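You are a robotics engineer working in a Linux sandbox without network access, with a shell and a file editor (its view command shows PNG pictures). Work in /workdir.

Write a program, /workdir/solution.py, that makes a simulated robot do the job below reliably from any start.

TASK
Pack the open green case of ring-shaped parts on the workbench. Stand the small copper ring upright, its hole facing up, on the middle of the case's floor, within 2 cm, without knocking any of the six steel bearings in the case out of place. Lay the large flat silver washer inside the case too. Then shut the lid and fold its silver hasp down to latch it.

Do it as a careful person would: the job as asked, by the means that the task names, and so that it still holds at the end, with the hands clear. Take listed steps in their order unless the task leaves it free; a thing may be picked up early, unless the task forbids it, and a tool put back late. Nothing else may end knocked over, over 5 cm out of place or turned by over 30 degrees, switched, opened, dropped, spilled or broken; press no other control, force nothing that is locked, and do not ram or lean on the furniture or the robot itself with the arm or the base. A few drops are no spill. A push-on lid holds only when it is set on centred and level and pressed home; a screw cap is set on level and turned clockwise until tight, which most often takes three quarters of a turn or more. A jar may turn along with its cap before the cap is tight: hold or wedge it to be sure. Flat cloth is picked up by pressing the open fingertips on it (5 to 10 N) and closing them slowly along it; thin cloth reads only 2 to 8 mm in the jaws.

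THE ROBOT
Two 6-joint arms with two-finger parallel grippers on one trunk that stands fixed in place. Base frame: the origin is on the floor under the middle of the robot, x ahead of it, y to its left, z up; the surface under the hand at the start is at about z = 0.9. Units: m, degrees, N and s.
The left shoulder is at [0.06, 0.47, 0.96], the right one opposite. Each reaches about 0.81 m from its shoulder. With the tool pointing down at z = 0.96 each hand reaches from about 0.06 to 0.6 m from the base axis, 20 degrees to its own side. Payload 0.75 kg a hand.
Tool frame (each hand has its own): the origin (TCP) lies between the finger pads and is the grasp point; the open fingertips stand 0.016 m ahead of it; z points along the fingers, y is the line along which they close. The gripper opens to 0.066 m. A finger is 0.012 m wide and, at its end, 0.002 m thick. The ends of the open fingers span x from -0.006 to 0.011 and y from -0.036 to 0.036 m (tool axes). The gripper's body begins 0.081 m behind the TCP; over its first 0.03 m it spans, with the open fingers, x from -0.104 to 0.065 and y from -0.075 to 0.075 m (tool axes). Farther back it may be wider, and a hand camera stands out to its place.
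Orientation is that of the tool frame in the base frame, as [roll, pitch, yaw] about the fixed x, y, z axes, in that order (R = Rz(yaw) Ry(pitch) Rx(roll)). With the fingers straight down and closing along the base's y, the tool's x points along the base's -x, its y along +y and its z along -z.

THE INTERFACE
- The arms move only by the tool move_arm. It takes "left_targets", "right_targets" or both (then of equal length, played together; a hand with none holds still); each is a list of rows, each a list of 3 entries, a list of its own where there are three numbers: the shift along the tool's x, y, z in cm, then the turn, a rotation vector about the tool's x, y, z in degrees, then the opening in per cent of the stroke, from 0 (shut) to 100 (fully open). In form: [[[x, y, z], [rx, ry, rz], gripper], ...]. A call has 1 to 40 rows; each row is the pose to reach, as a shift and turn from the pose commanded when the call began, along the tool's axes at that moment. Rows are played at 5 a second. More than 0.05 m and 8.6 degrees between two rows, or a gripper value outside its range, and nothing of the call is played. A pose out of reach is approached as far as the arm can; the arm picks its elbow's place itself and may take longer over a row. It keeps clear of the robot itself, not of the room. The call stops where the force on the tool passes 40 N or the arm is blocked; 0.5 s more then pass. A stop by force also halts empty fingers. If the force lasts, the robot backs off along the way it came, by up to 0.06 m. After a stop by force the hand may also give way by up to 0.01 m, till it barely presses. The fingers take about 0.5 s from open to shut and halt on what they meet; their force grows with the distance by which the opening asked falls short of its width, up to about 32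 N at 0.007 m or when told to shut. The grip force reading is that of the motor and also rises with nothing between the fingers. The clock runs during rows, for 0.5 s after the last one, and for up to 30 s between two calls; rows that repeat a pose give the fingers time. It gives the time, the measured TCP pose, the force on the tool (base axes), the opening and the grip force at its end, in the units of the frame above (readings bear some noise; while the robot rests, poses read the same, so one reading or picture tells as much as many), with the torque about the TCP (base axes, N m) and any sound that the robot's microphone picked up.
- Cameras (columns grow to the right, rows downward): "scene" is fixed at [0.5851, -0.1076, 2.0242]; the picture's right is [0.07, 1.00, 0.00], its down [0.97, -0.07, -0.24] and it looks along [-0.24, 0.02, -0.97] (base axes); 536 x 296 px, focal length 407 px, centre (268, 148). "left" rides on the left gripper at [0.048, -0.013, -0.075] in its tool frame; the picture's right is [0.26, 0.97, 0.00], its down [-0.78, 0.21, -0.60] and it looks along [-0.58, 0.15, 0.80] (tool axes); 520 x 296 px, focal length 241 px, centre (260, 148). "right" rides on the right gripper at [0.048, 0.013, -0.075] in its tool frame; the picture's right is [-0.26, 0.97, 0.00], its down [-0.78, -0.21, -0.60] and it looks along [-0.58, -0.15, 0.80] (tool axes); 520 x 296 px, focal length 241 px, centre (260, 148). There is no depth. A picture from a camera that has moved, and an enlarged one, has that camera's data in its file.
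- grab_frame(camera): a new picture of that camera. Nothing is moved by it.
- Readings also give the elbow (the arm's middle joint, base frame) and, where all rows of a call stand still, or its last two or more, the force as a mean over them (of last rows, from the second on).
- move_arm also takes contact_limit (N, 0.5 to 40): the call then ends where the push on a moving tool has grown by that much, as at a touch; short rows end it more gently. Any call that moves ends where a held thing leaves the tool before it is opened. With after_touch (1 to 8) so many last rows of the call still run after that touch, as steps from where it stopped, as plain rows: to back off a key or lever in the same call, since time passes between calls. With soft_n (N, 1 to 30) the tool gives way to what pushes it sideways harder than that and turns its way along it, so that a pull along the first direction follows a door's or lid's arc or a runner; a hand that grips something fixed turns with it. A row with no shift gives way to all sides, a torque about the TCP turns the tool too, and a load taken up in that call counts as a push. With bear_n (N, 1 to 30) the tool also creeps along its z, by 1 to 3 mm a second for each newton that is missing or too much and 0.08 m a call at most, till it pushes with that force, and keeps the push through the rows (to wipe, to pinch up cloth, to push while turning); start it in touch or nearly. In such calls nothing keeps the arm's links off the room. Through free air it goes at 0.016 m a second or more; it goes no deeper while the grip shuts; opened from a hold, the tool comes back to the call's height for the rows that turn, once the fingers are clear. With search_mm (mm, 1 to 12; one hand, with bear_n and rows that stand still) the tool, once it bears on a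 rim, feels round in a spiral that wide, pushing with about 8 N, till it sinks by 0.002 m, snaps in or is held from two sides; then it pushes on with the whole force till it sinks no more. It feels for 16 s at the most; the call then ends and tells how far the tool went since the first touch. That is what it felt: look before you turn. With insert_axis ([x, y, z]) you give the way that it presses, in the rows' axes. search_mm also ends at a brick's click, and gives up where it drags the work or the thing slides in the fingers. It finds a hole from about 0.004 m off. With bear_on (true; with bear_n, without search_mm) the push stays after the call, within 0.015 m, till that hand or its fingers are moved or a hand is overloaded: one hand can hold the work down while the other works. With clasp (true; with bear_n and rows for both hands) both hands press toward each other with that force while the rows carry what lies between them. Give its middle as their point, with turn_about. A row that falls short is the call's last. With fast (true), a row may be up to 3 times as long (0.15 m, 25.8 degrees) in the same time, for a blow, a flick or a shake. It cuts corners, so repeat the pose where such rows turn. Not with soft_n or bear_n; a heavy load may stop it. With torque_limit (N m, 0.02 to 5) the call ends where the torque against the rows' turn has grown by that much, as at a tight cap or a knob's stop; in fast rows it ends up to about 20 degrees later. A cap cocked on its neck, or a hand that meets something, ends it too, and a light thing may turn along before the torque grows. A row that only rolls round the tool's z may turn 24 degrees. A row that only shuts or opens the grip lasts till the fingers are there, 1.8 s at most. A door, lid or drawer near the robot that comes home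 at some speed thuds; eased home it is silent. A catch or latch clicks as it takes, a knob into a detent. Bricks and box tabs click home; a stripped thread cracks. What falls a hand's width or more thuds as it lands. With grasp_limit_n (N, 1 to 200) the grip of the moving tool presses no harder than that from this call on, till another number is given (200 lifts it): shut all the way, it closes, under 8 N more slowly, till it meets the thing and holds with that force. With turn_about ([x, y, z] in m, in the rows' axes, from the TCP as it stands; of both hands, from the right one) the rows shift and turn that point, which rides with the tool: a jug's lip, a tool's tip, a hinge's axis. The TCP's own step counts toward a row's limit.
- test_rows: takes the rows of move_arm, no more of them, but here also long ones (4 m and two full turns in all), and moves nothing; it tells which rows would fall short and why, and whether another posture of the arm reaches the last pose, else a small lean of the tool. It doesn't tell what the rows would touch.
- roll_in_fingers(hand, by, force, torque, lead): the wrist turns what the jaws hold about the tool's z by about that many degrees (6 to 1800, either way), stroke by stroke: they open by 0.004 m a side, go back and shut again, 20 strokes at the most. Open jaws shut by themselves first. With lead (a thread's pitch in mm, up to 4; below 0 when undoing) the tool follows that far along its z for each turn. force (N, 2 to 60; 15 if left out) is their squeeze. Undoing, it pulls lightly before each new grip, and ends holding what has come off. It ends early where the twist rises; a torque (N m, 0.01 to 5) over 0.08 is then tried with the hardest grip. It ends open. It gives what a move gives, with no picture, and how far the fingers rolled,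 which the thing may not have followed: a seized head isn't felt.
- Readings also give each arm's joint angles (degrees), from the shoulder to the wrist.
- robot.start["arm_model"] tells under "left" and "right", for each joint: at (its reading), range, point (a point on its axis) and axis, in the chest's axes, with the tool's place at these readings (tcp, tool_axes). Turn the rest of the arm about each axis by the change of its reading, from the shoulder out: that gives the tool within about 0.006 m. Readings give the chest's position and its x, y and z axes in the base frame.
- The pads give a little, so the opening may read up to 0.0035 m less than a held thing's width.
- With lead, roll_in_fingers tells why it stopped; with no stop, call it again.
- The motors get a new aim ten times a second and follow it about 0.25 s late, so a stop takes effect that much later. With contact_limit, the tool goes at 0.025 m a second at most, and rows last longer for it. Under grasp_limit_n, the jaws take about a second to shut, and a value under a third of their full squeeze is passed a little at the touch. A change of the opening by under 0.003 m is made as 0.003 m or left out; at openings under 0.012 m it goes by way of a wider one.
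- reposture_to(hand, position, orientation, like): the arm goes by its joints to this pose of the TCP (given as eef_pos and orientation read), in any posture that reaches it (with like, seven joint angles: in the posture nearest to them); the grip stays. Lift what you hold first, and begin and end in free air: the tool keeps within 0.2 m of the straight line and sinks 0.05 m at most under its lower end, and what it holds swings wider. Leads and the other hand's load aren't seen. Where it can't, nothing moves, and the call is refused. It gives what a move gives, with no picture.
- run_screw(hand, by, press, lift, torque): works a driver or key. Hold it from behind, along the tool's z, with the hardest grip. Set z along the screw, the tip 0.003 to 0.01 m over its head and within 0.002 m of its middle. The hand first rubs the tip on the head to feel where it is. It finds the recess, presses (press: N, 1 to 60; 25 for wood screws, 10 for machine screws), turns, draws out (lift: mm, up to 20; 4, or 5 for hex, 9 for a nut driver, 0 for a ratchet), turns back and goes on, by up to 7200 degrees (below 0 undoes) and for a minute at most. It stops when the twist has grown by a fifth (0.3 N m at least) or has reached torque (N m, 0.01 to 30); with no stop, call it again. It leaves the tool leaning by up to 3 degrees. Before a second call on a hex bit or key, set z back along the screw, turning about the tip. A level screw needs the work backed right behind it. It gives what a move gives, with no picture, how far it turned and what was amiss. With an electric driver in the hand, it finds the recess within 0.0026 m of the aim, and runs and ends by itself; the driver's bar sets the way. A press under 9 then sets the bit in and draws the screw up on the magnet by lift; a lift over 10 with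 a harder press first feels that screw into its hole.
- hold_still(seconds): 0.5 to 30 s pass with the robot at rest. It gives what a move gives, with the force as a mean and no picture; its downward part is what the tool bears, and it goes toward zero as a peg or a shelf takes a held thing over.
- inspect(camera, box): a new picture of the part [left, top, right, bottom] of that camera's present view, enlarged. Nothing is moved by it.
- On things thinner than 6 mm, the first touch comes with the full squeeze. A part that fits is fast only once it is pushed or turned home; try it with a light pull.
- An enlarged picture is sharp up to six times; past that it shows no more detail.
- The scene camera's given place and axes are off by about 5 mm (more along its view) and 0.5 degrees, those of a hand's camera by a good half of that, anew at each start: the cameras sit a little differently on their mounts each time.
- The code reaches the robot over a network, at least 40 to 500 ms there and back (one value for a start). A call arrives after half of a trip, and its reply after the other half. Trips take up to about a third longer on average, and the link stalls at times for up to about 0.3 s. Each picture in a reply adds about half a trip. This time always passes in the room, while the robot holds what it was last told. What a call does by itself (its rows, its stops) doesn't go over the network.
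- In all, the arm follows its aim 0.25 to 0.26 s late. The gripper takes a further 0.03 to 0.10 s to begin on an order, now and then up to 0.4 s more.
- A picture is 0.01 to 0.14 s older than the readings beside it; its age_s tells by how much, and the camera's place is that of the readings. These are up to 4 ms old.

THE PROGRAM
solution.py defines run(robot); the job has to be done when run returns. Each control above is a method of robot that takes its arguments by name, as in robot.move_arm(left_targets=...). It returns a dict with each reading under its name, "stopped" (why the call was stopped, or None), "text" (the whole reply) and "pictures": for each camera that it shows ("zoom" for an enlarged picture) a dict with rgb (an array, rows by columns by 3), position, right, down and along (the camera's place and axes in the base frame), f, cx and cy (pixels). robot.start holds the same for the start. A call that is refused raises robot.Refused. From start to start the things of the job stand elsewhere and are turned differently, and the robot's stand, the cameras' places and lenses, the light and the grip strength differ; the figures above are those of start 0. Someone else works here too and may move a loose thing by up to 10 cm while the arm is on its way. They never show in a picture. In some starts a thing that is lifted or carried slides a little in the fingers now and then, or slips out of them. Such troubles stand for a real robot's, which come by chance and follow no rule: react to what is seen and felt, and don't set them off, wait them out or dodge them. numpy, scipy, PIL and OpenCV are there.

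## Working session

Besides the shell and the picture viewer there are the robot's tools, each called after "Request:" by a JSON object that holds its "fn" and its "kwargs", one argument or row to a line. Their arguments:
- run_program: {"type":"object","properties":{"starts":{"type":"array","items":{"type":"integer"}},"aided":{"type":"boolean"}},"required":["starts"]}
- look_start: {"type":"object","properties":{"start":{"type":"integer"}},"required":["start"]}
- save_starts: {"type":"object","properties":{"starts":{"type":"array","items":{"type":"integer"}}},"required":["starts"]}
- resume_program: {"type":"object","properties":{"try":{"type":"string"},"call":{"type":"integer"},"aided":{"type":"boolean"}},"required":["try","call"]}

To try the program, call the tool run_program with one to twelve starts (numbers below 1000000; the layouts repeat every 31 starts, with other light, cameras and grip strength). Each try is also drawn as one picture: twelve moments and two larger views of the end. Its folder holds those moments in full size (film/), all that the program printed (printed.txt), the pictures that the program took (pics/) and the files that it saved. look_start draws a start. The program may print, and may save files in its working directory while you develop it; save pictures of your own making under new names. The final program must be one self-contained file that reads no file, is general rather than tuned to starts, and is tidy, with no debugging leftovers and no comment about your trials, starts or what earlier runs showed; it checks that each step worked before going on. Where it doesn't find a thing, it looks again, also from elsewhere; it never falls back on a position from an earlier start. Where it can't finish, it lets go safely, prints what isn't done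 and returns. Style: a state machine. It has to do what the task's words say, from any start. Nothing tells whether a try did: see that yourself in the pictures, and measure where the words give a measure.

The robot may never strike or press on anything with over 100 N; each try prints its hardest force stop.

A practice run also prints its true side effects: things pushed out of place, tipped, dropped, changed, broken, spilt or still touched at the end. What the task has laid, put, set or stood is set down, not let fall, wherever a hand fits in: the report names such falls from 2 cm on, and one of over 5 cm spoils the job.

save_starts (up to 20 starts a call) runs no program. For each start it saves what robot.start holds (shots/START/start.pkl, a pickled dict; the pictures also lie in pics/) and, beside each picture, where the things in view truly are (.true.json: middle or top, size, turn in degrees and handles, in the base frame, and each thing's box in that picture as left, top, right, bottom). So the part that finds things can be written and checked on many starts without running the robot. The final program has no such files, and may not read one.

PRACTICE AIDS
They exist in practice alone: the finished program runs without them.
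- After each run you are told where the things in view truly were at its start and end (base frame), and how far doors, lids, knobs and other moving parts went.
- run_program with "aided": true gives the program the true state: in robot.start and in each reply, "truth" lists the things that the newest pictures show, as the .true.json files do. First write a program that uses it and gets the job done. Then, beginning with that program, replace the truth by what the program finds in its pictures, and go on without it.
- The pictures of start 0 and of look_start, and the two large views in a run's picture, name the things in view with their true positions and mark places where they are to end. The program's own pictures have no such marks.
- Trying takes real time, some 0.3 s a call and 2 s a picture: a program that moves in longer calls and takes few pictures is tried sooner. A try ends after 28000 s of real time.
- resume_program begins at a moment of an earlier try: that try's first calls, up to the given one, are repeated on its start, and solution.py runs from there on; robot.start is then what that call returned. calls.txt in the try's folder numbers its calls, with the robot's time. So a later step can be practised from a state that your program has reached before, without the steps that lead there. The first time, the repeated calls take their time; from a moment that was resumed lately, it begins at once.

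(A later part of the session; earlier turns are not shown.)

View /workdir/my/mont0.png

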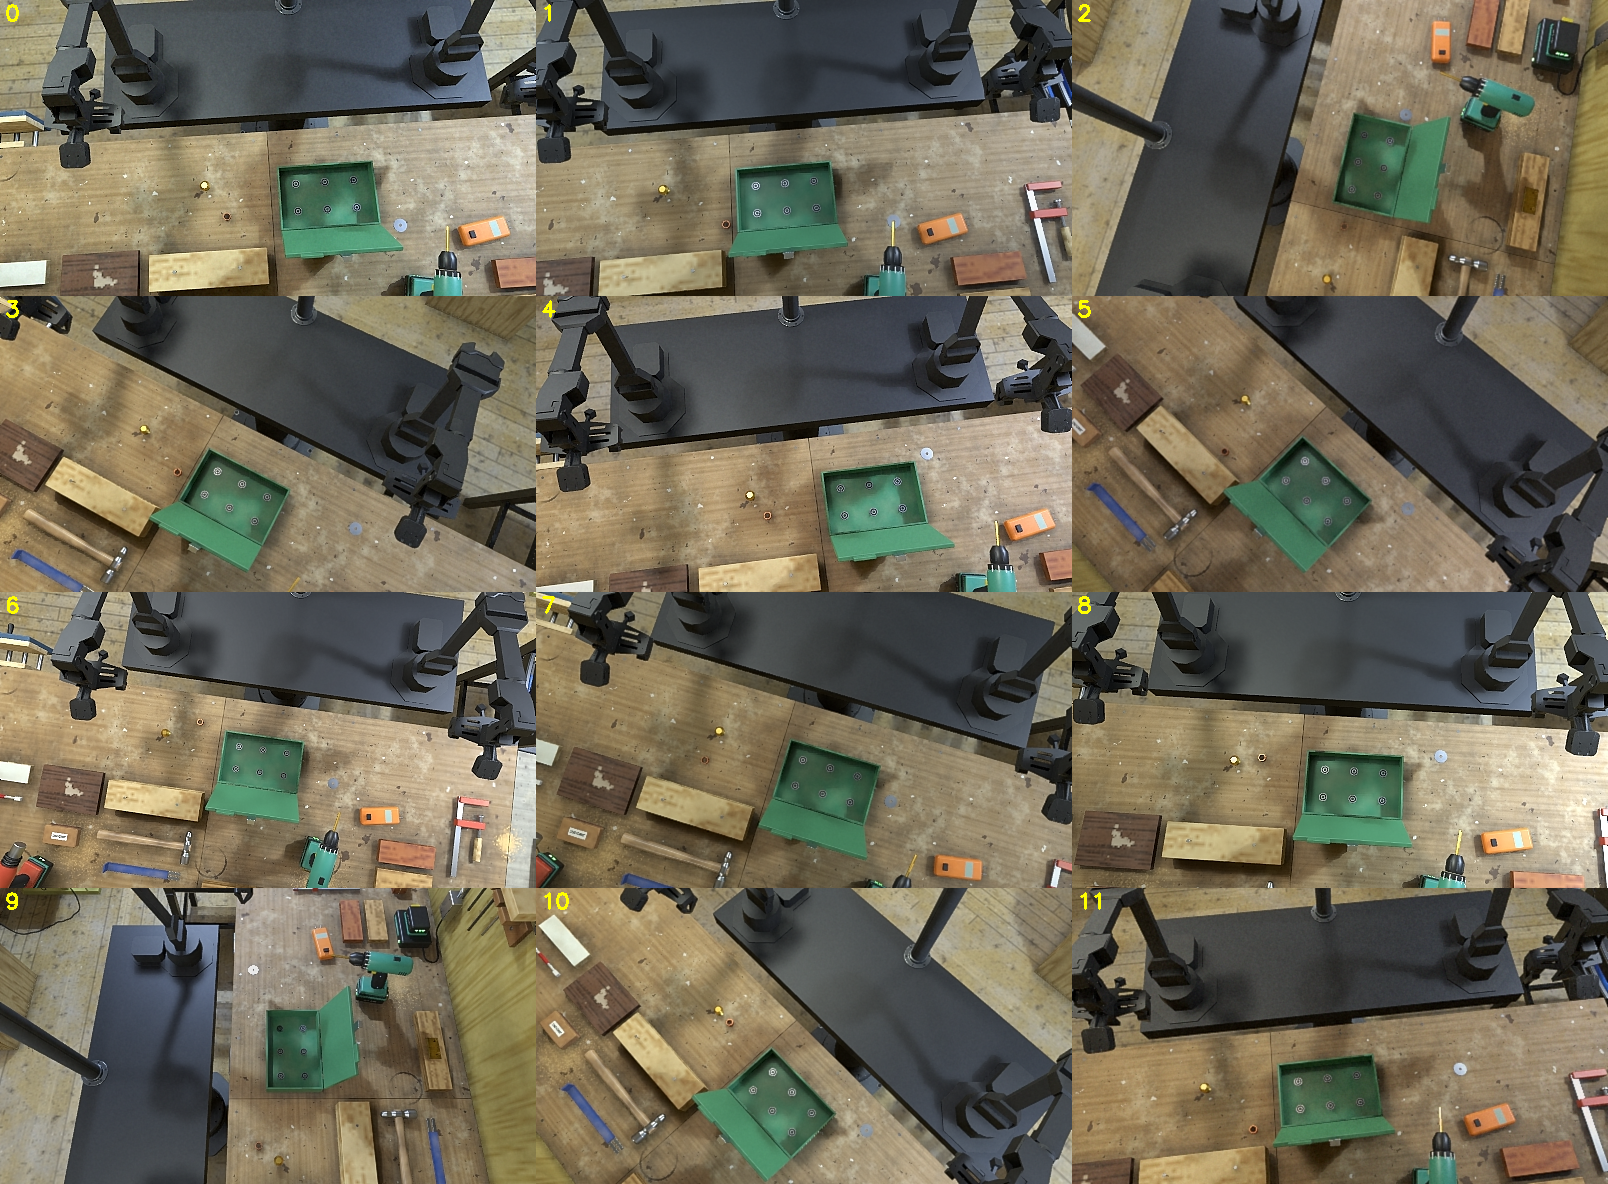

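View /workdir/my/mont1.png

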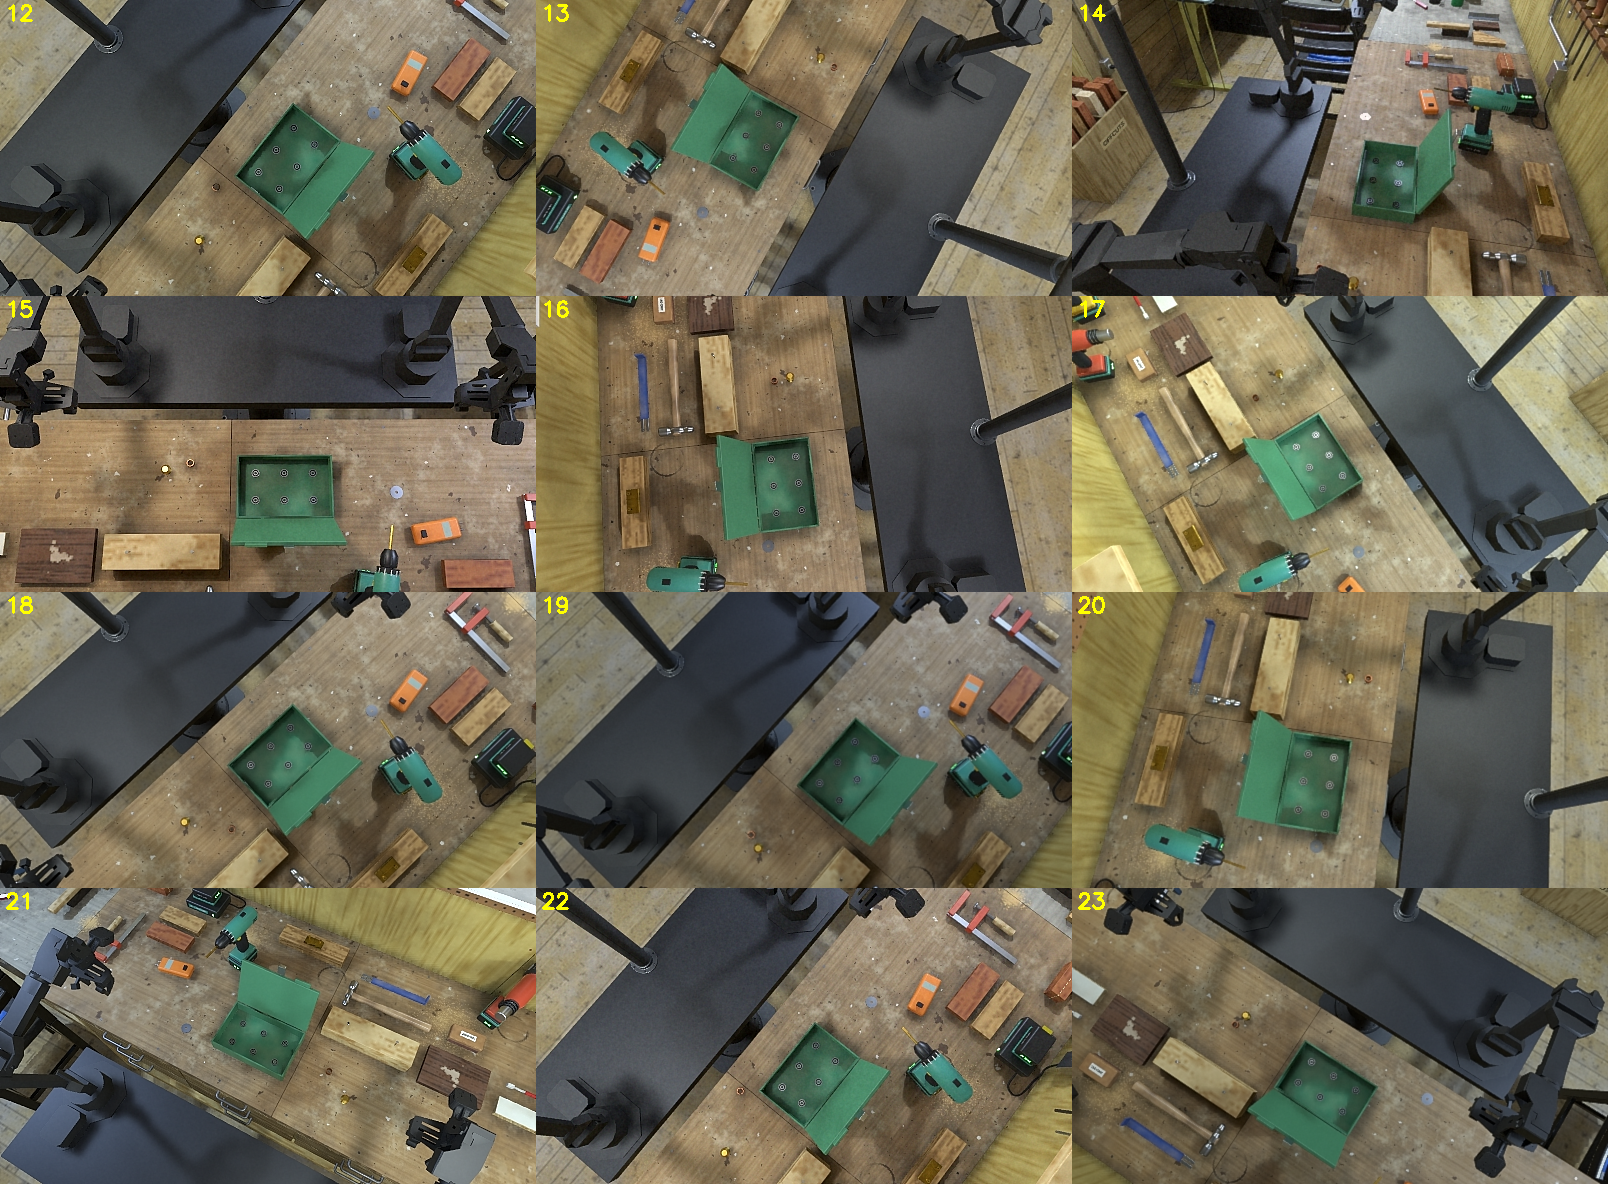

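View /workdir/my/mont2.png

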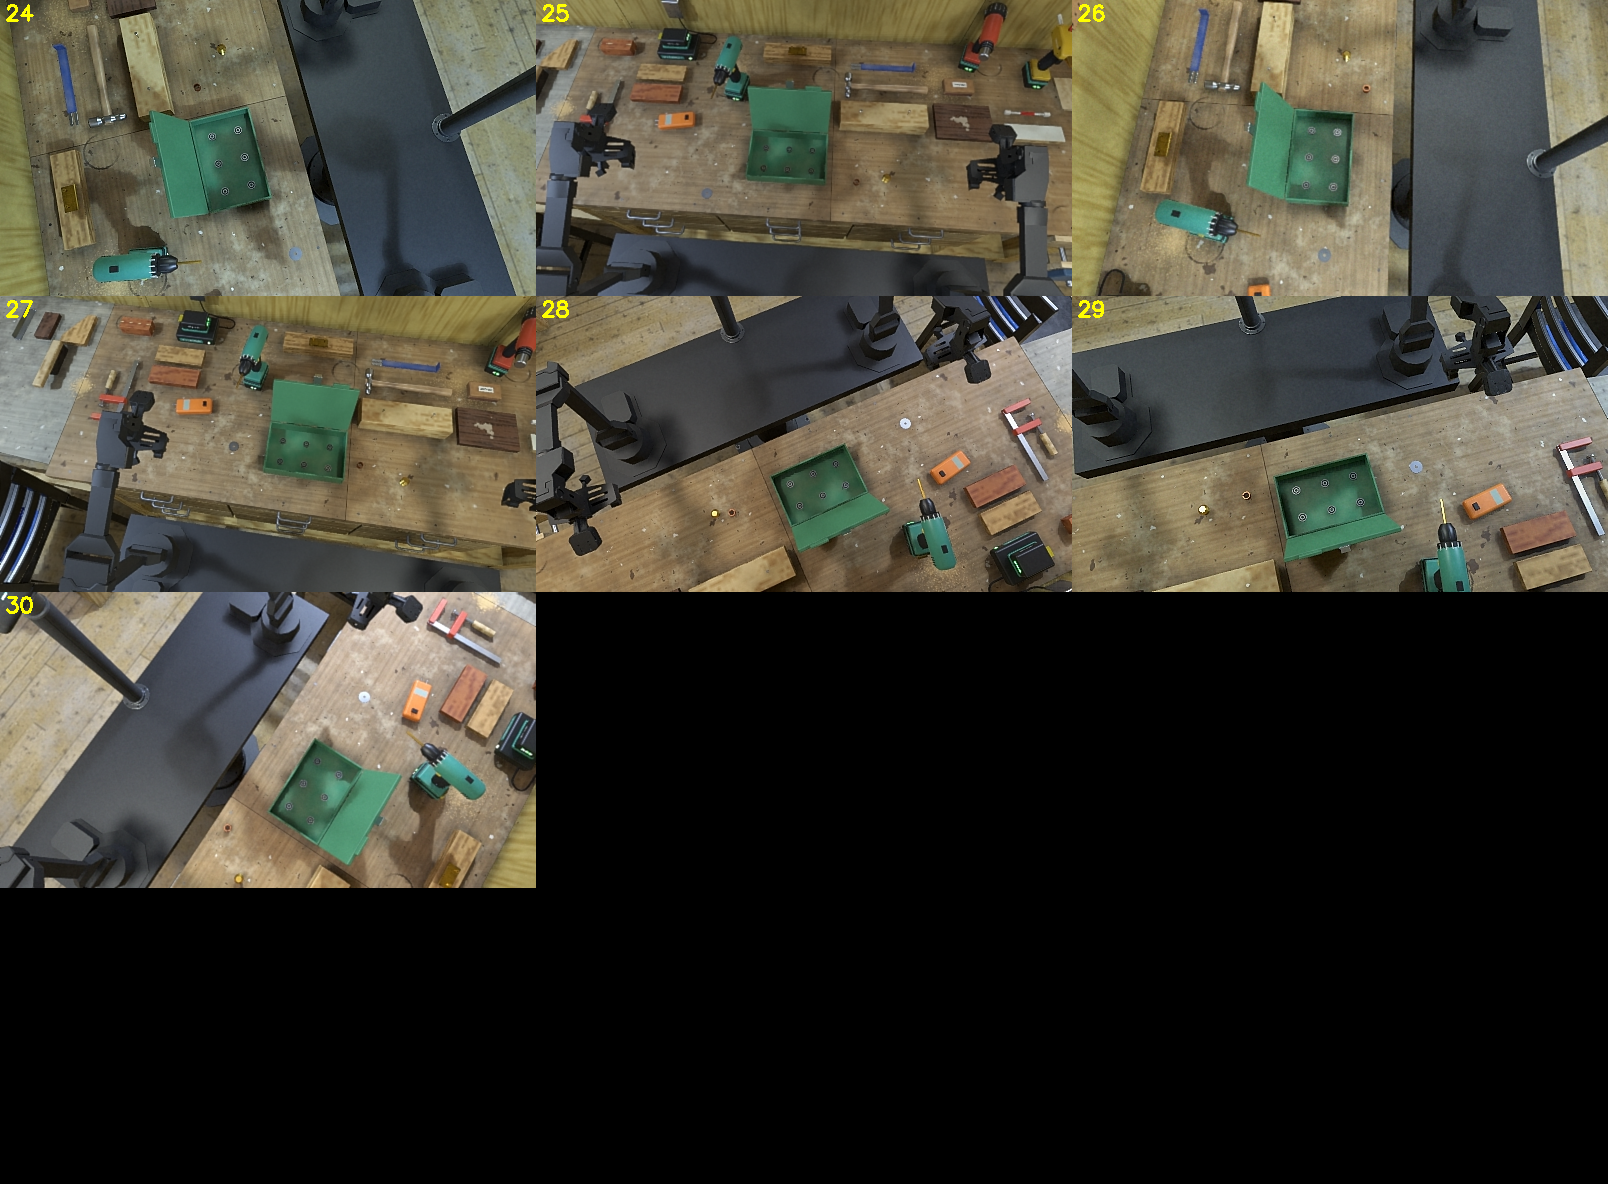

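```bash
cd /workdir; mkdir -p dev; cat > dev/base.py <<'E'
import numpy as np, cv2, pickle, json
from scipy.spatial.transform import Rotation as Rot
np.set_printoptions(precision=4, suppress=True, linewidth=160)
SH={'left':np.array([0.06,0.47,0.96]),'right':np.array([0.06,-0.47,0.96])}
def toolR(yaw,tilt,roll=0):
    # yaw: heading of the tool's -x ; tilt: fingers lean out along that heading
    return Rot.from_euler('z',yaw,degrees=True)*Rot.from_euler('y',-tilt,degrees=True)*Rot.from_euler('y',180,degrees=True)*Rot.from_euler('z',roll,degrees=True)
class Dev:
    def __init__(s,robot):
        s.r=robot; s.last=robot.start; s.log=[]; s.cmd={}; s.grip={}
        for h in SH:
            s.cmd[h]=s.meas(h); s.grip[h]=min(100,s.last[h+'_opening']/0.066*100)
    def meas(s,h):
        return np.array(s.last[h+'_eef_pos'],float),Rot.from_euler('xyz',s.last[h+'_orientation'],degrees=True)
    def call(s,name,tag='',**k):
        r=getattr(s.r,name)(**k)
        if 'left_eef_pos' in r: s.last=r
        s.log.append((name,tag,k,r,{h:(c[0].copy(),c[1].as_matrix()) for h,c in s.cmd.items()}))
        return r
    def save(s):
        pickle.dump(s.log,open('log.pkl','wb'))
    def path(s,h,poses,grip=None,step=0.03,ang=6,hold=0,tag='',**k):
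        if grip is not None: s.grip[h]=grip
        P=[]; p0,R0=s.cmd[h]
        for p,R in poses:
            p=np.array(p,float); rv=(R0.inv()*R).as_rotvec()
            n=int(max(1,np.ceil(np.linalg.norm(p-p0)/step),np.ceil(np.degrees(np.linalg.norm(rv))/ang)))
            for i in range(1,n+1): P.append((p0+(p-p0)*i/n,R0*Rot.from_rotvec(rv*i/n)))
            p0,R0=p,R
        P+= [P[-1]]*hold
        while P:
            Q,P=P[:40],P[40:]
            p0,R0=s.cmd[h]
            rows=[[list(map(float,R0.inv().apply(p-p0)*100)),list(map(float,(R0.inv()*R).as_rotvec(degrees=True))),float(s.grip[h])] for p,R in Q]
            s.cmd[h]=Q[-1]
            r=s.call('move_arm',tag,**{h+'_targets':rows},**k)
            if r['stopped']:
                print('STOP',r['stopped']); s.cmd[h]=s.meas(h); break
        return r
    def go(s,h,p,R,**k): return s.path(h,[(p,R)],**k)
    def show(s,h,tag=''):
        p,R=s.meas(h); pc,Rc=s.cmd[h]
        print(tag,h,'t',s.last['t'],'p',p,'err_mm',((p-pc)*1000).round(1),'rot_err',(R*Rc.inv()).as_rotvec(degrees=True).round(1),'F',s.last[h+'_contact_force'],'open',s.last[h+'_opening'],s.last[h+'_grasp_force'],'q',s.last[h+'_joint angles'])
    def truth(s,name,r=None):
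        r=r or s.r.start
        return [t for t in r['truth'] if t['name']==name]
E
cat > dev/e1.py <<'E'
def run(robot):
    d=Dev(robot)
    print(robot.start.keys()); print(type(robot.start['truth'])); print(str(robot.start['truth'])[:600])
    r=d.call('inspect',camera='scene',box=[270,150,420,270]); print(r.keys()); print(r['text']); print({k:(v.shape if k=='rgb' else v) for k,v in r['pictures']['zoom'].items()})
    r=d.call('inspect',camera='scene',box=[190,175,280,225])
    r=d.call('inspect',camera='scene',box=[300,230,390,280])
    r=d.call('inspect',camera='scene',box=[20,50,160,180])
    r=d.go('left',[0.36,0.35,1.12],toolR(-20,0),hold=2); print(r.keys()); print(r['text']); print(r['pictures'].keys()); d.show('left')
    r=d.call('grab_frame',camera='left'); print(r.keys(),r['text'])
    for p,y,t in [([0.36,0.25,1.08],-35,0),([0.38,0.12,1.08],-45,10),([0.40,0.10,1.15],-45,30),([0.40,0.25,1.0],-35,0)]:
        d.go('left',p,toolR(y,t),hold=2); d.show('left')
        d.call('grab_frame',camera='left')
    d.go('left',[0.40,0.25,1.0],toolR(-35,0),grip=0,hold=3); d.show('left'); d.call('grab_frame',camera='left')
    d.go('left',[0.40,0.25,1.0],toolR(-35,0),grip=50,hold=3); d.show('left'); d.call('grab_frame',camera='left')
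    d.call('grab_frame',camera='scene')
    for p,y,t in [([0.38,-0.3,1.08],25,0),([0.44,-0.2,1.0],35,20),([0.42,-0.05,1.1],50,30)]:
        d.go('right',p,toolR(y,t),hold=2); d.show('right')
        d.call('grab_frame',camera='right')
    d.call('grab_frame',camera='scene')
    d.save()
E
cat dev/base.py dev/e1.py > solution.py
```

```text
(no output)
```

Request:
{"fn": "run_program", "kwargs": {
  "starts": [0],
  "aided": true
}}

```text
start 0: the program ran to its end; ended at 29 s after 26 calls; force stops 0; side effects: none; picture: runs/004_start0/film.png
truly, at the start (base frame, m): bearing case top [0.45, 0.05, 0.905], turned -90.0 degrees; ball bearing middle [0.41, 0.05, 0.908], turned -87.0 degrees; ball bearing middle [0.485, 0.05, 0.908], turned -95.0 degrees; fender washer middle [0.54, 0.244, 0.901], turned -72.0 degrees; bearing case lid middle [0.57, 0.049, 1.027], turned to 110.0 degrees (shut 0.0, open 110.0); bearing case hasp middle [0.606, 0.05, 1.125], turned to 80.0 degrees (shut 0.0, open 80.0); brass knob middle [0.4, -0.28, 0.913], turned 0.0 degrees; moisture meter switch middle [0.577, 0.421, 0.93], slid to -0.0 (shut 0.0, open 0.012); moisture meter middle [0.569, 0.468, 0.913], turned 100.0 degrees; cordless driver chuck middle [0.63, 0.276, 1.094], turned to -0.0 degrees (shut 0.0, open 360.0); started nail middle [0.62, -0.35, 0.975], slid to 0.0 (shut 0.0, open 0.025); walnut serving board middle [0.63, -0.56, 0.91], turned 90.0 degrees; bar clamp middle [0.6, 0.759, 0.912], turned 0.0 degrees; ball bearing middle [0.41, 0.13, 0.908], turned -93.0 degrees; shelf beam middle [0.62, -0.27, 0.93], turned 90.0 degrees
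truly, at the end (base frame, m): bearing case top [0.45, 0.05, 0.905], turned -90.0 degrees; ball bearing middle [0.41, 0.05, 0.908], turned -87.0 degrees; ball bearing middle [0.485, 0.05, 0.908], turned -95.0 degrees; fender washer middle [0.54, 0.244, 0.901], turned -72.0 degrees; bearing case lid middle [0.57, 0.049, 1.027], turned to 110.0 degrees (shut 0.0, open 110.0); bearing case hasp middle [0.606, 0.05, 1.125], turned to 80.0 degrees (shut 0.0, open 80.0); ball bearing middle [0.41, 0.13, 0.908], turned -93.0 degrees; ball bearing middle [0.485, 0.13, 0.908], turned -95.0 degrees; ball bearing middle [0.41, -0.03, 0.908], turned -95.0 degrees; ball bearing middle [0.485, -0.03, 0.908], turned -88.0 degrees; bearing case middle [0.45, 0.05, 0.924], turned -90.0 degrees; cordless driver chuck middle [0.63, 0.276, 1.094], turned to -0.0 degrees (shut 0.0, open 360.0); moisture meter switch middle [0.577, 0.421, 0.93], slid to -0.0 (shut 0.0, open 0.012); moisture meter middle [0.569, 0.468, 0.913], turned 100.0 degrees; brass knob middle [0.4, -0.28, 0.913], turned 0.0 degrees; cordless driver middle [0.72, 0.26, 1.035], turned 170.0 degrees
truly, parts that move: bearing case lid turns from 0 (shut) to 110 (open) degrees: 110 at the start, 110 to 110 on the way, 110 at the end; bearing case hasp turns from 0 (shut) to 80 (open) degrees: 80 at the start, 80 to 80 on the way, 80 at the end; moisture meter switch slides from 0 (shut) to 12 (open) mm: -0 at the start, -0 to -0 on the way, -0 at the end; cordless driver chuck turns from 0 (shut) to 360 (open) degrees: -0 at the start, -0 to -0 on the way, -0 at the end; started nail slides from 0 (shut) to 25 (open) mm: 0 at the start, 0 to 0 on the way, 0 at the end; old nail slides from 0 (shut) to 25 (open) mm: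 16 at the start, 16 to 16 on the way, 16 at the end
 160.4]
left_contact_force: [-11.2, 5.9, -8.9]
left_mean force: [-10.59, 4.95, -8.05]
left_wrist_torque: [0.0, 0.29, -0.02]
left_opening: 0.066
left_grasp_force: 0.0
left_joint angles: [21.9, -6.0, 0.0, 85.7, -0.2, 100.9, 2.2]
left_elbow: [0.0859, 0.46, 1.265]
right_eef_pos: [0.3002, -0.4697, 1.1583]
right_orientation: [179.9, -0.4, -179.9]
right_contact_force: [-0.5, -1.1, -0.4]
right_mean force: [-0.54, -0.33, -1.5]
right_wrist_torque: [0.02, -0.22, 0.03]
right_opening: 0.066
right_grasp_force: 0.1
right_joint angles: [0.0, -19.3, 0.0, 90.8, 0.1, 108.9, -0.1]
right_elbow: [0.017, -0.47, 1.2629]
left joints allow a turn about the tool's z of: [170.0, -170.0]
chest position: [-0.0001, -0.0, 0.96]
chest axes: [[1.0, 0.0, 0.0], [0.0, 1.0, 0.0], [0.0, 0.0, 1.0]]
dict_keys([])
 left t 3.7 p [0.3581 0.3506 1.1187] err_mm [-1.9  0.6 -1.3] rot_err [0.4 0.4 0.4] F [-11.2, 5.9, -8.9] open 0.066 0.0 q [21.9, -6.0, 0.0, 85.7, -0.2, 100.9, 2.2]
dict_keys(['stopped', 'text', 'taken', 'truth', 'pictures']) taken
 left t 6.0 p [0.3595 0.2528 1.0792] err_mm [-0.5  2.8 -0.8] rot_err [0.7 0.3 0.2] F [-11.0, 8.7, -6.7] open 0.066 0.1 q [36.1, 2.6, 0.0, 83.3, -0.3, 94.9, 1.3]
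 left t 8.7 p [0.38   0.1227 1.079 ] err_mm [ 0.   2.7 -1. ] rot_err [1.  0.1 0.2] F [-11.2, 14.0, -8.1] open 0.066 0.0 q [47.8, 17.0, 0.0, 64.1, -1.0, 89.9, 2.8]
 left t 11.0 p [0.4036 0.0967 1.1332] err_mm [  3.6  -3.3 -16.8] rot_err [2.2 1.2 0.1] F [7.0, -7.7, 1.0] open 0.066 0.1 q [48.2, 12.6, 0.0, 63.9, -2.3, 76.0, 3.1]
 left t 14.2 p [0.4007 0.248  1.0024] err_mm [ 0.7 -2.   2.4] rot_err [ 0.2 -0.5 -0.1] F [3.1, -3.2, 4.5] open 0.066 0.0 q [33.3, 9.6, 0.0, 88.7, -0.4, 81.3, -1.8]
 left t 16.6 p [0.4009 0.2498 1.0018] err_mm [ 0.9 -0.2  1.8] rot_err [ 0.4 -0.4 -0.1] F [-1.1, 1.0, 2.1] open 0.0 24.4 q [33.1, 9.7, 0.0, 88.8, -0.5, 81.5, -2.0]
 left t 18.8 p [0.4007 0.25   1.0014] err_mm [0.7 0.  1.4] rot_err [ 0.4 -0.3 -0.1] F [3.0, -2.8, 3.8] open 0.033 0.1 q [33.1, 9.7, 0.0, 88.9, -0.5, 81.5, -2.0]
 right t 22.1 p [ 0.3781 -0.3021  1.0791] err_mm [-1.9 -2.1 -0.9] rot_err [-0.4  0.5 -0.4] F [-12.7, -8.1, -7.8] open 0.066 0.0 q [27.9, 0.5, 0.0, 85.7, -0.2, 94.4, 3.3]
 right t 24.7 p [ 0.4405 -0.203   1.003 ] err_mm [ 0.5 -3.   3. ] rot_err [-0.3 -0.2 -0.3] F [3.0, 1.1, 7.1] open 0.066 0.1 q [35.3, 8.2, 0.0, 92.8, -0.6, 59.0, 0.7]
 right t 27.7 p [ 0.4219 -0.0527  1.0936] err_mm [ 1.9 -2.7 -6.4] rot_err [-0.6  0.1 -0.4] F [-16.0, -18.6, -12.3] open 0.066 0.0 q [49.1, 19.8, 0.0, 61.6, -0.1, 69.3, -0.7]
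```

```bash
cd /workdir; ls runs/004_start0 runs/004_start0/pics; head -c 2500 runs/004_start0/printed.txt; cat runs/004_start0/calls.txt | cut -c1-150 | head -8
```

```text
runs/004_start0:
calls.txt
film
film.png
log.pkl
pics
printed.txt
solution.py

runs/004_start0/pics:
000_left.json
000_left.png
000_right.json
000_right.png
000_scene.json
000_scene.png
001_zoom.json
001_zoom.png
002_zoom.json
002_zoom.png
003_zoom.json
003_zoom.png
004_zoom.json
004_zoom.png
006_left.json
006_left.png
009_left.json
009_left.png
011_left.json
011_left.png
013_left.json
013_left.png
016_left.json
016_left.png
019_left.json
019_left.png
021_left.json
021_left.png
022_scene.json
022_scene.png
024_right.json
024_right.png
027_right.json
027_right.png
029_right.json
029_right.png
030_scene.json
030_scene.png
dict_keys(['stopped', 'text', 't', 'left_eef_pos', 'left_orientation', 'left_contact_force', 'left_wrist_torque', 'left_opening', 'left_grasp_force', 'left_joint angles', 'left_elbow', 'right_eef_pos', 'right_orientation', 'right_contact_force', 'right_wrist_torque', 'right_opening', 'right_grasp_force', 'right_joint angles', 'right_elbow', 'chest position', 'chest axes', 'truth', 'pictures', 'arm_model'])
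<class 'list'>
[{'name': 'bearing case', 'top': [0.45, 0.05, 0.905], 'size': [0.246, 0.156], 'yaw': -90.0}, {'name': 'ball bearing', 'centre': [0.41, 0.05, 0.908], 'size': [0.022, 0.022, 0.007], 'yaw': -87.0, 'tilt': 0, 'foot_top_z': [0.905, 0.912]}, {'name': 'ball bearing', 'centre': [0.485, 0.05, 0.908], 'size': [0.022, 0.022, 0.007], 'yaw': -95.0, 'tilt': 0, 'foot_top_z': [0.905, 0.912]}, {'name': 'fender washer', 'centre': [0.54, 0.244, 0.901], 'size': [0.036, 0.036, 0.002], 'yaw': -72.0, 'tilt': 0, 'foot_top_z': [0.9, 0.902]}, {'name': 'bearing case lid', 'centre': [0.57, 0.049, 1.027], 'handles': [[0.6
dict_keys(['stopped', 'text', '2.47 times; it has an f, cx and cy of its own', 'truth', 'pictures'])
2.47 times; it has an f, cx and cy of its own
{'position': array([ 0.5851, -0.1076,  2.0242]), 'right': array([0.0733, 0.9973, 0.    ]), 'down': array([ 0.9676, -0.0711, -0.2423]), 'along': array([-0.2417,  0.0178, -0.9702]), 'f': 1003.0, 'cx': 78.1, 'cy': -4.9, 'age_s': 0.084, 'rgb': (296, 536, 3)}
dict_keys(['stopped', 'text', 't', 'left_eef_pos', 'left_orientation', 'left_contact_force', 'left_mean force', 'left_wrist_torque', 'left_opening', 'left_grasp_force', 'left_joint angles', 'left_elbow', 'right_eef_pos', 'right_orientation', 'right_contact_force', 'right_mean force', 'right_wrist_torque', 'right_opening', 'right_grasp_force', 'right_joint angles', 'right_elbow', "left joints allow a turn about the tool's z of", 'chest position', 'chest axes', 'truth', 'pictures'])
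t: 3.7
left_eef_pos: [0.3581, 0.3506, 1.1187]
left_orientation: [179.8, -0.5, 160.4]
left_contact_force: [-11.2, 5.9, -8.9]
left_mean force: [-10.59, 4.95, -8.05]
left_wrist_torque: [0.0, 0.29, -0.02]
left_opening: 0.066
left_grasp_force: 0.0
left_joint angles: [21.9, -6.0, 0.0, 85.7, -0.2, 100.9, 2.2]
left_elbow: [0.0859, 0.46, 1.265]
right_eef_pos: [0.3002, -0.4697, 1.1583]
right_orientation: [179.9, -0.4, -179.9]
right_contact_force: [-0.5, -1.1, -0.4]
right_mean force: [-0.54, -0.33, -1.5]
right_wrist_torque: [0.02, -0.22, 0.03]
right_opening: 0.066
right_grasp_force: 0.1
rig1 0.1 s inspect
2 0.6 s inspect
3 1.0 s inspect
4 1.4 s inspect
5 3.7 s move_arm
6 3.9 s grab_frame
7 6.0 s move_arm
8 6.3 s grab_frame
```

```bash
cd /workdir; cat > m.py <<'E'
import sys,numpy as np,cv2,glob
from PIL import Image
# usage: m.py out cols dir name1 name2...
out,cols,d=sys.argv[1],int(sys.argv[2]),sys.argv[3]
fs=[]
for n in sys.argv[4:]:
    fs+=sorted(glob.glob(f'{d}/{n}*.png'))
ims=[]
for f in fs:
    a=np.array(Image.open(f).convert('RGB'))
    s=min(536/a.shape[1],296/a.shape[0])
    if s<1: a=cv2.resize(a,None,fx=s,fy=s,interpolation=cv2.INTER_AREA)
    b=np.zeros((296,536,3),np.uint8); b[:a.shape[0],:a.shape[1]]=a
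    cv2.putText(b,f.split('/')[-1][:-4],(5,15),0,0.5,(255,255,0),1); ims.append(b)
while len(ims)%cols: ims.append(np.zeros((296,536,3),np.uint8))
Image.fromarray(np.vstack([np.hstack(ims[i:i+cols]) for i in range(0,len(ims),cols)])).save(f'my/{out}.png')
E
python3 m.py a 3 runs/004_start0/pics 001 002 003 004 006 009 011 013 016 019 021 022 024 027 029 030
```

```text
(no output)
```

View /workdir/my/a.png

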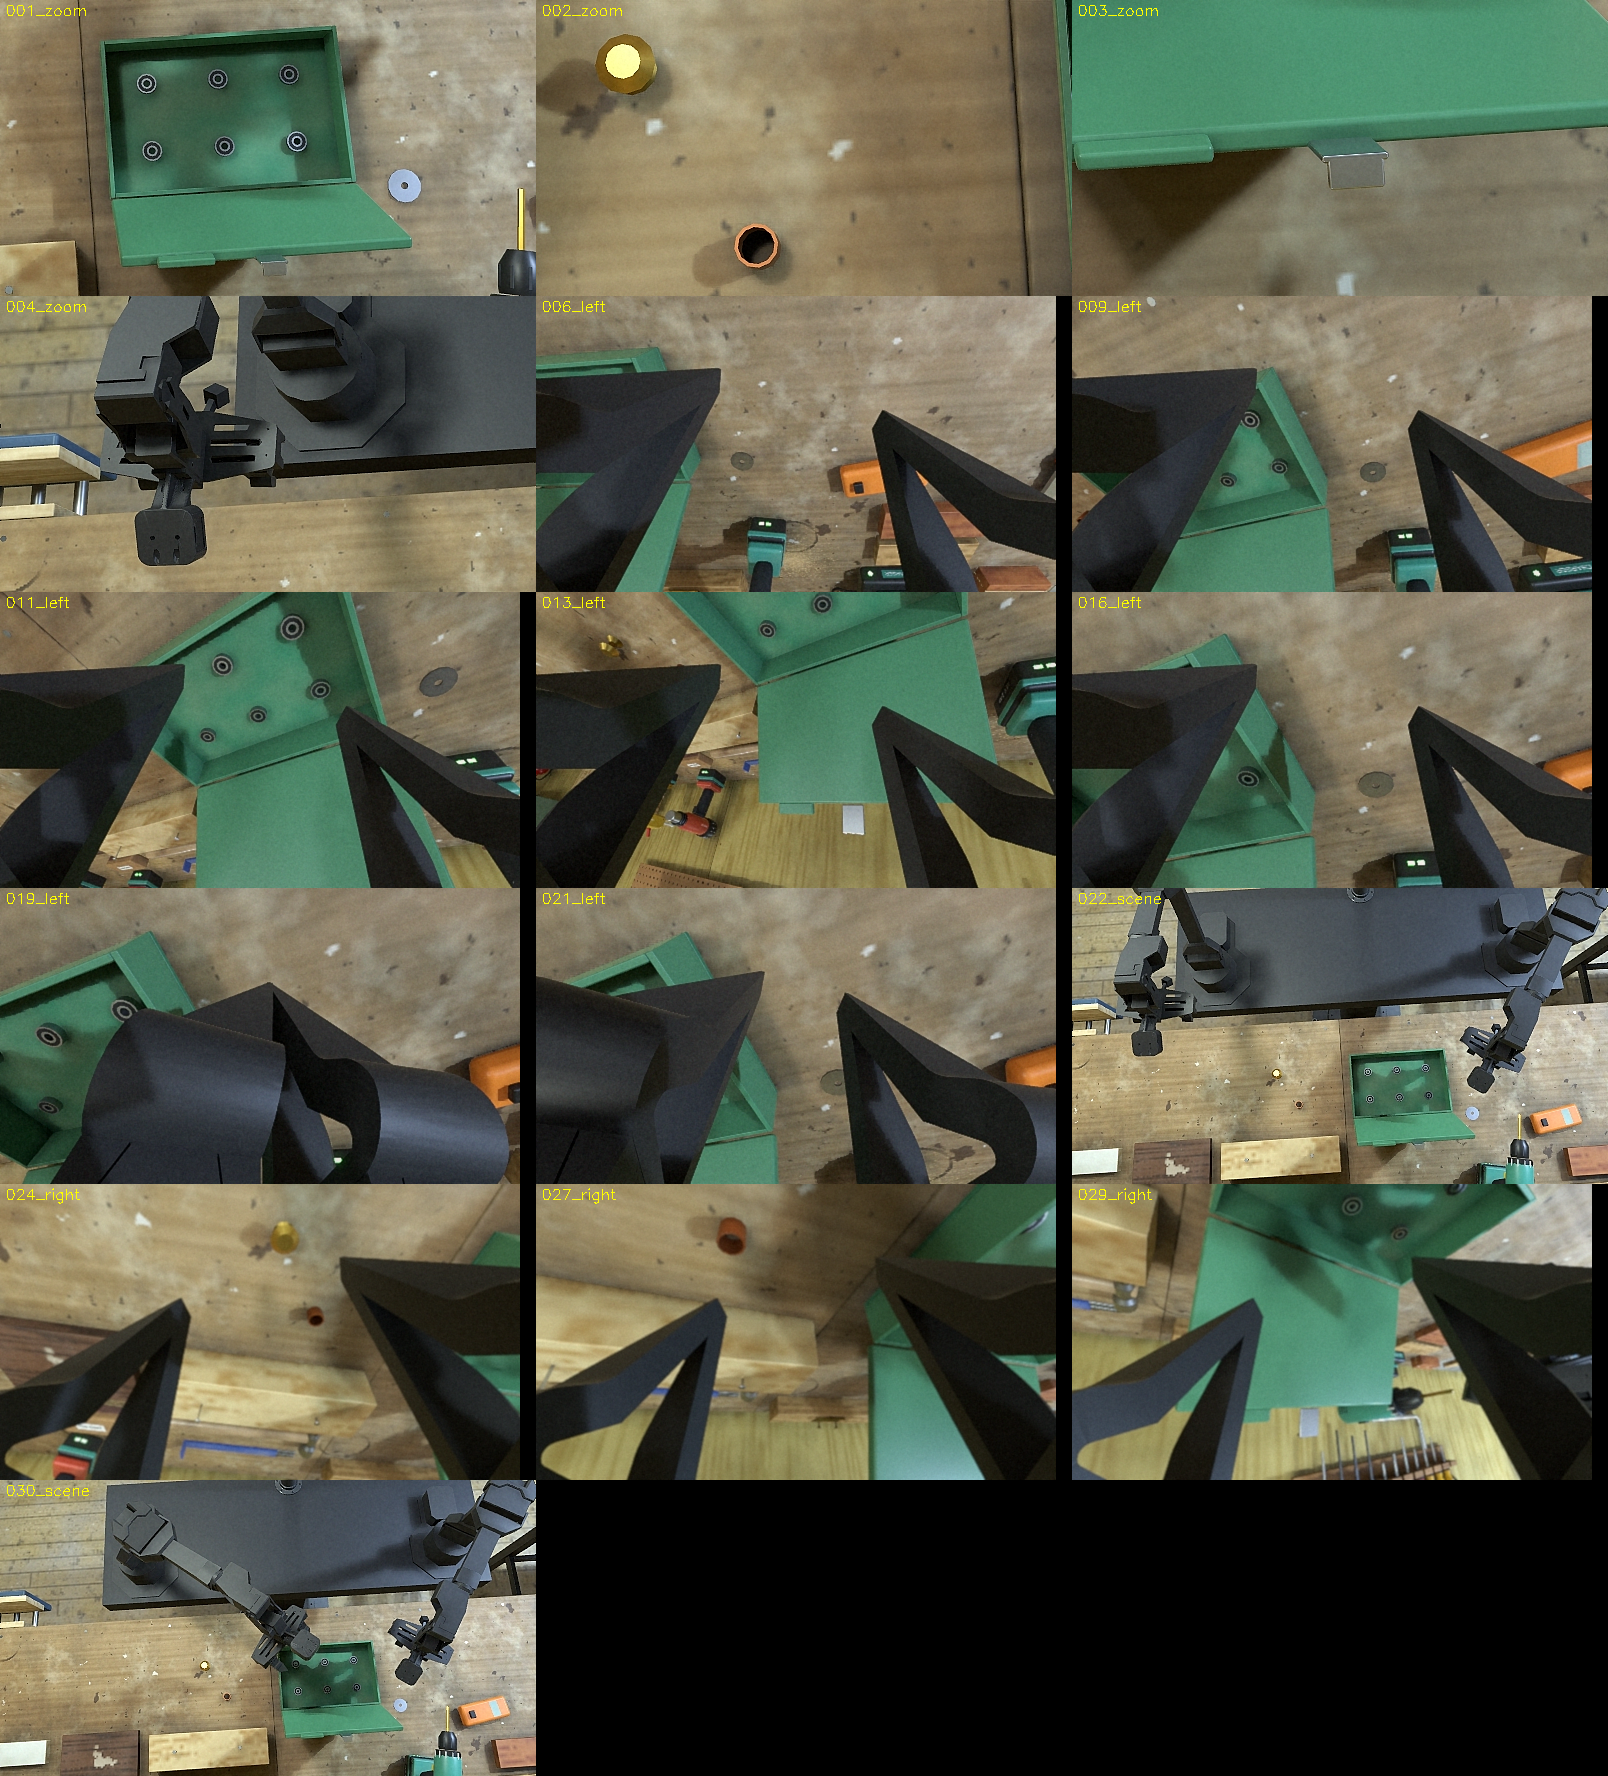

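View /workdir/runs/004_start0/film.png

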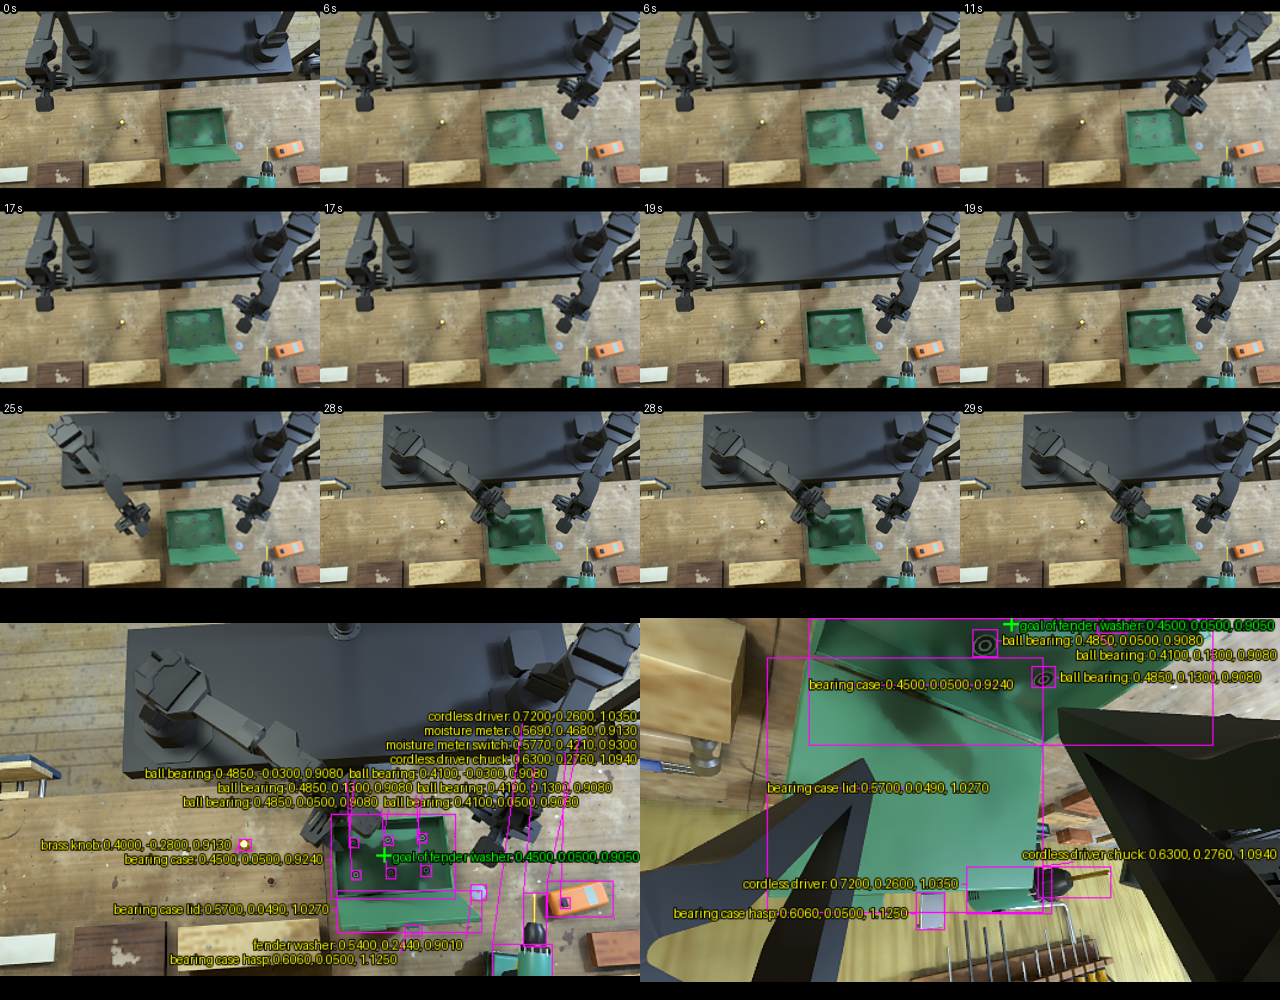

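```bash
cd /workdir; cat >> dev/base.py <<'E'
def project(pic,P):
    q=np.atleast_2d(P)-pic['position']; z=q@pic['along']
    return np.stack([pic['cx']+pic['f']*(q@pic['right'])/z,pic['cy']+pic['f']*(q@pic['down'])/z],-1)
def zoom_at(d,cam,P,k,tag=''):
    pic=d.r.start['pictures']['scene']; u,v=project(pic,P)[0]; w,h=536/k,296/k
    u=np.clip(u,w/2,536-w/2); v=np.clip(v,h/2,296-h/2)
    return d.call('inspect',tag,camera=cam,box=[int(u-w/2),int(v-h/2),int(u+w/2),int(v+h/2)])
E
cat > dev/e2.py <<'E'
def run(robot):
    d=Dev(robot)
    for y in np.arange(-0.35,0.5,0.2):
        for x in (0.36,0.54): zoom_at(d,'scene',[x,y,0.9],3,'map')
    for p,y,t in [([0.38,-0.3,1.08],25,0),([0.40,-0.2,1.0],35,0),([0.40,-0.2,0.96],35,0),([0.42,-0.2,0.95],35,25),([0.32,-0.1,0.98],55,0),([0.42,-0.1,1.0],45,25),([0.44,0.04,1.0],52,30)]:
        d.go('right',p,toolR(y,t),hold=2); d.show('right')
        d.call('grab_frame','reg',camera='right')
    d.go('right',[0.4,-0.2,1.1],toolR(35,30))
    for roll,g in [(0,100),(90,100),(-90,100),(0,0)]:
        d.go('right',[0.53,-0.2,1.12],toolR(20,90,roll),hold=2,grip=g); d.show('right')
        zoom_at(d,'scene',[0.44,-0.23,1.12],2.2,'geo')
    for p,y,t in [([0.36,0.35,1.08],-20,0),([0.36,0.35,0.97],-20,0),([0.36,0.35,0.94],-20,0),([0.40,0.3,0.95],-20,25),([0.48,0.28,0.95],-20,25),([0.40,0.3,1.0],-20,20),([0.44,0.1,1.0],-45,20)]:
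        d.go('left',p,toolR(y,t),hold=2); d.show('left')
        d.call('grab_frame','reg',camera='left')
    d.save()
E
cat dev/base.py dev/e2.py > solution.py
```

```text
(no output)
```

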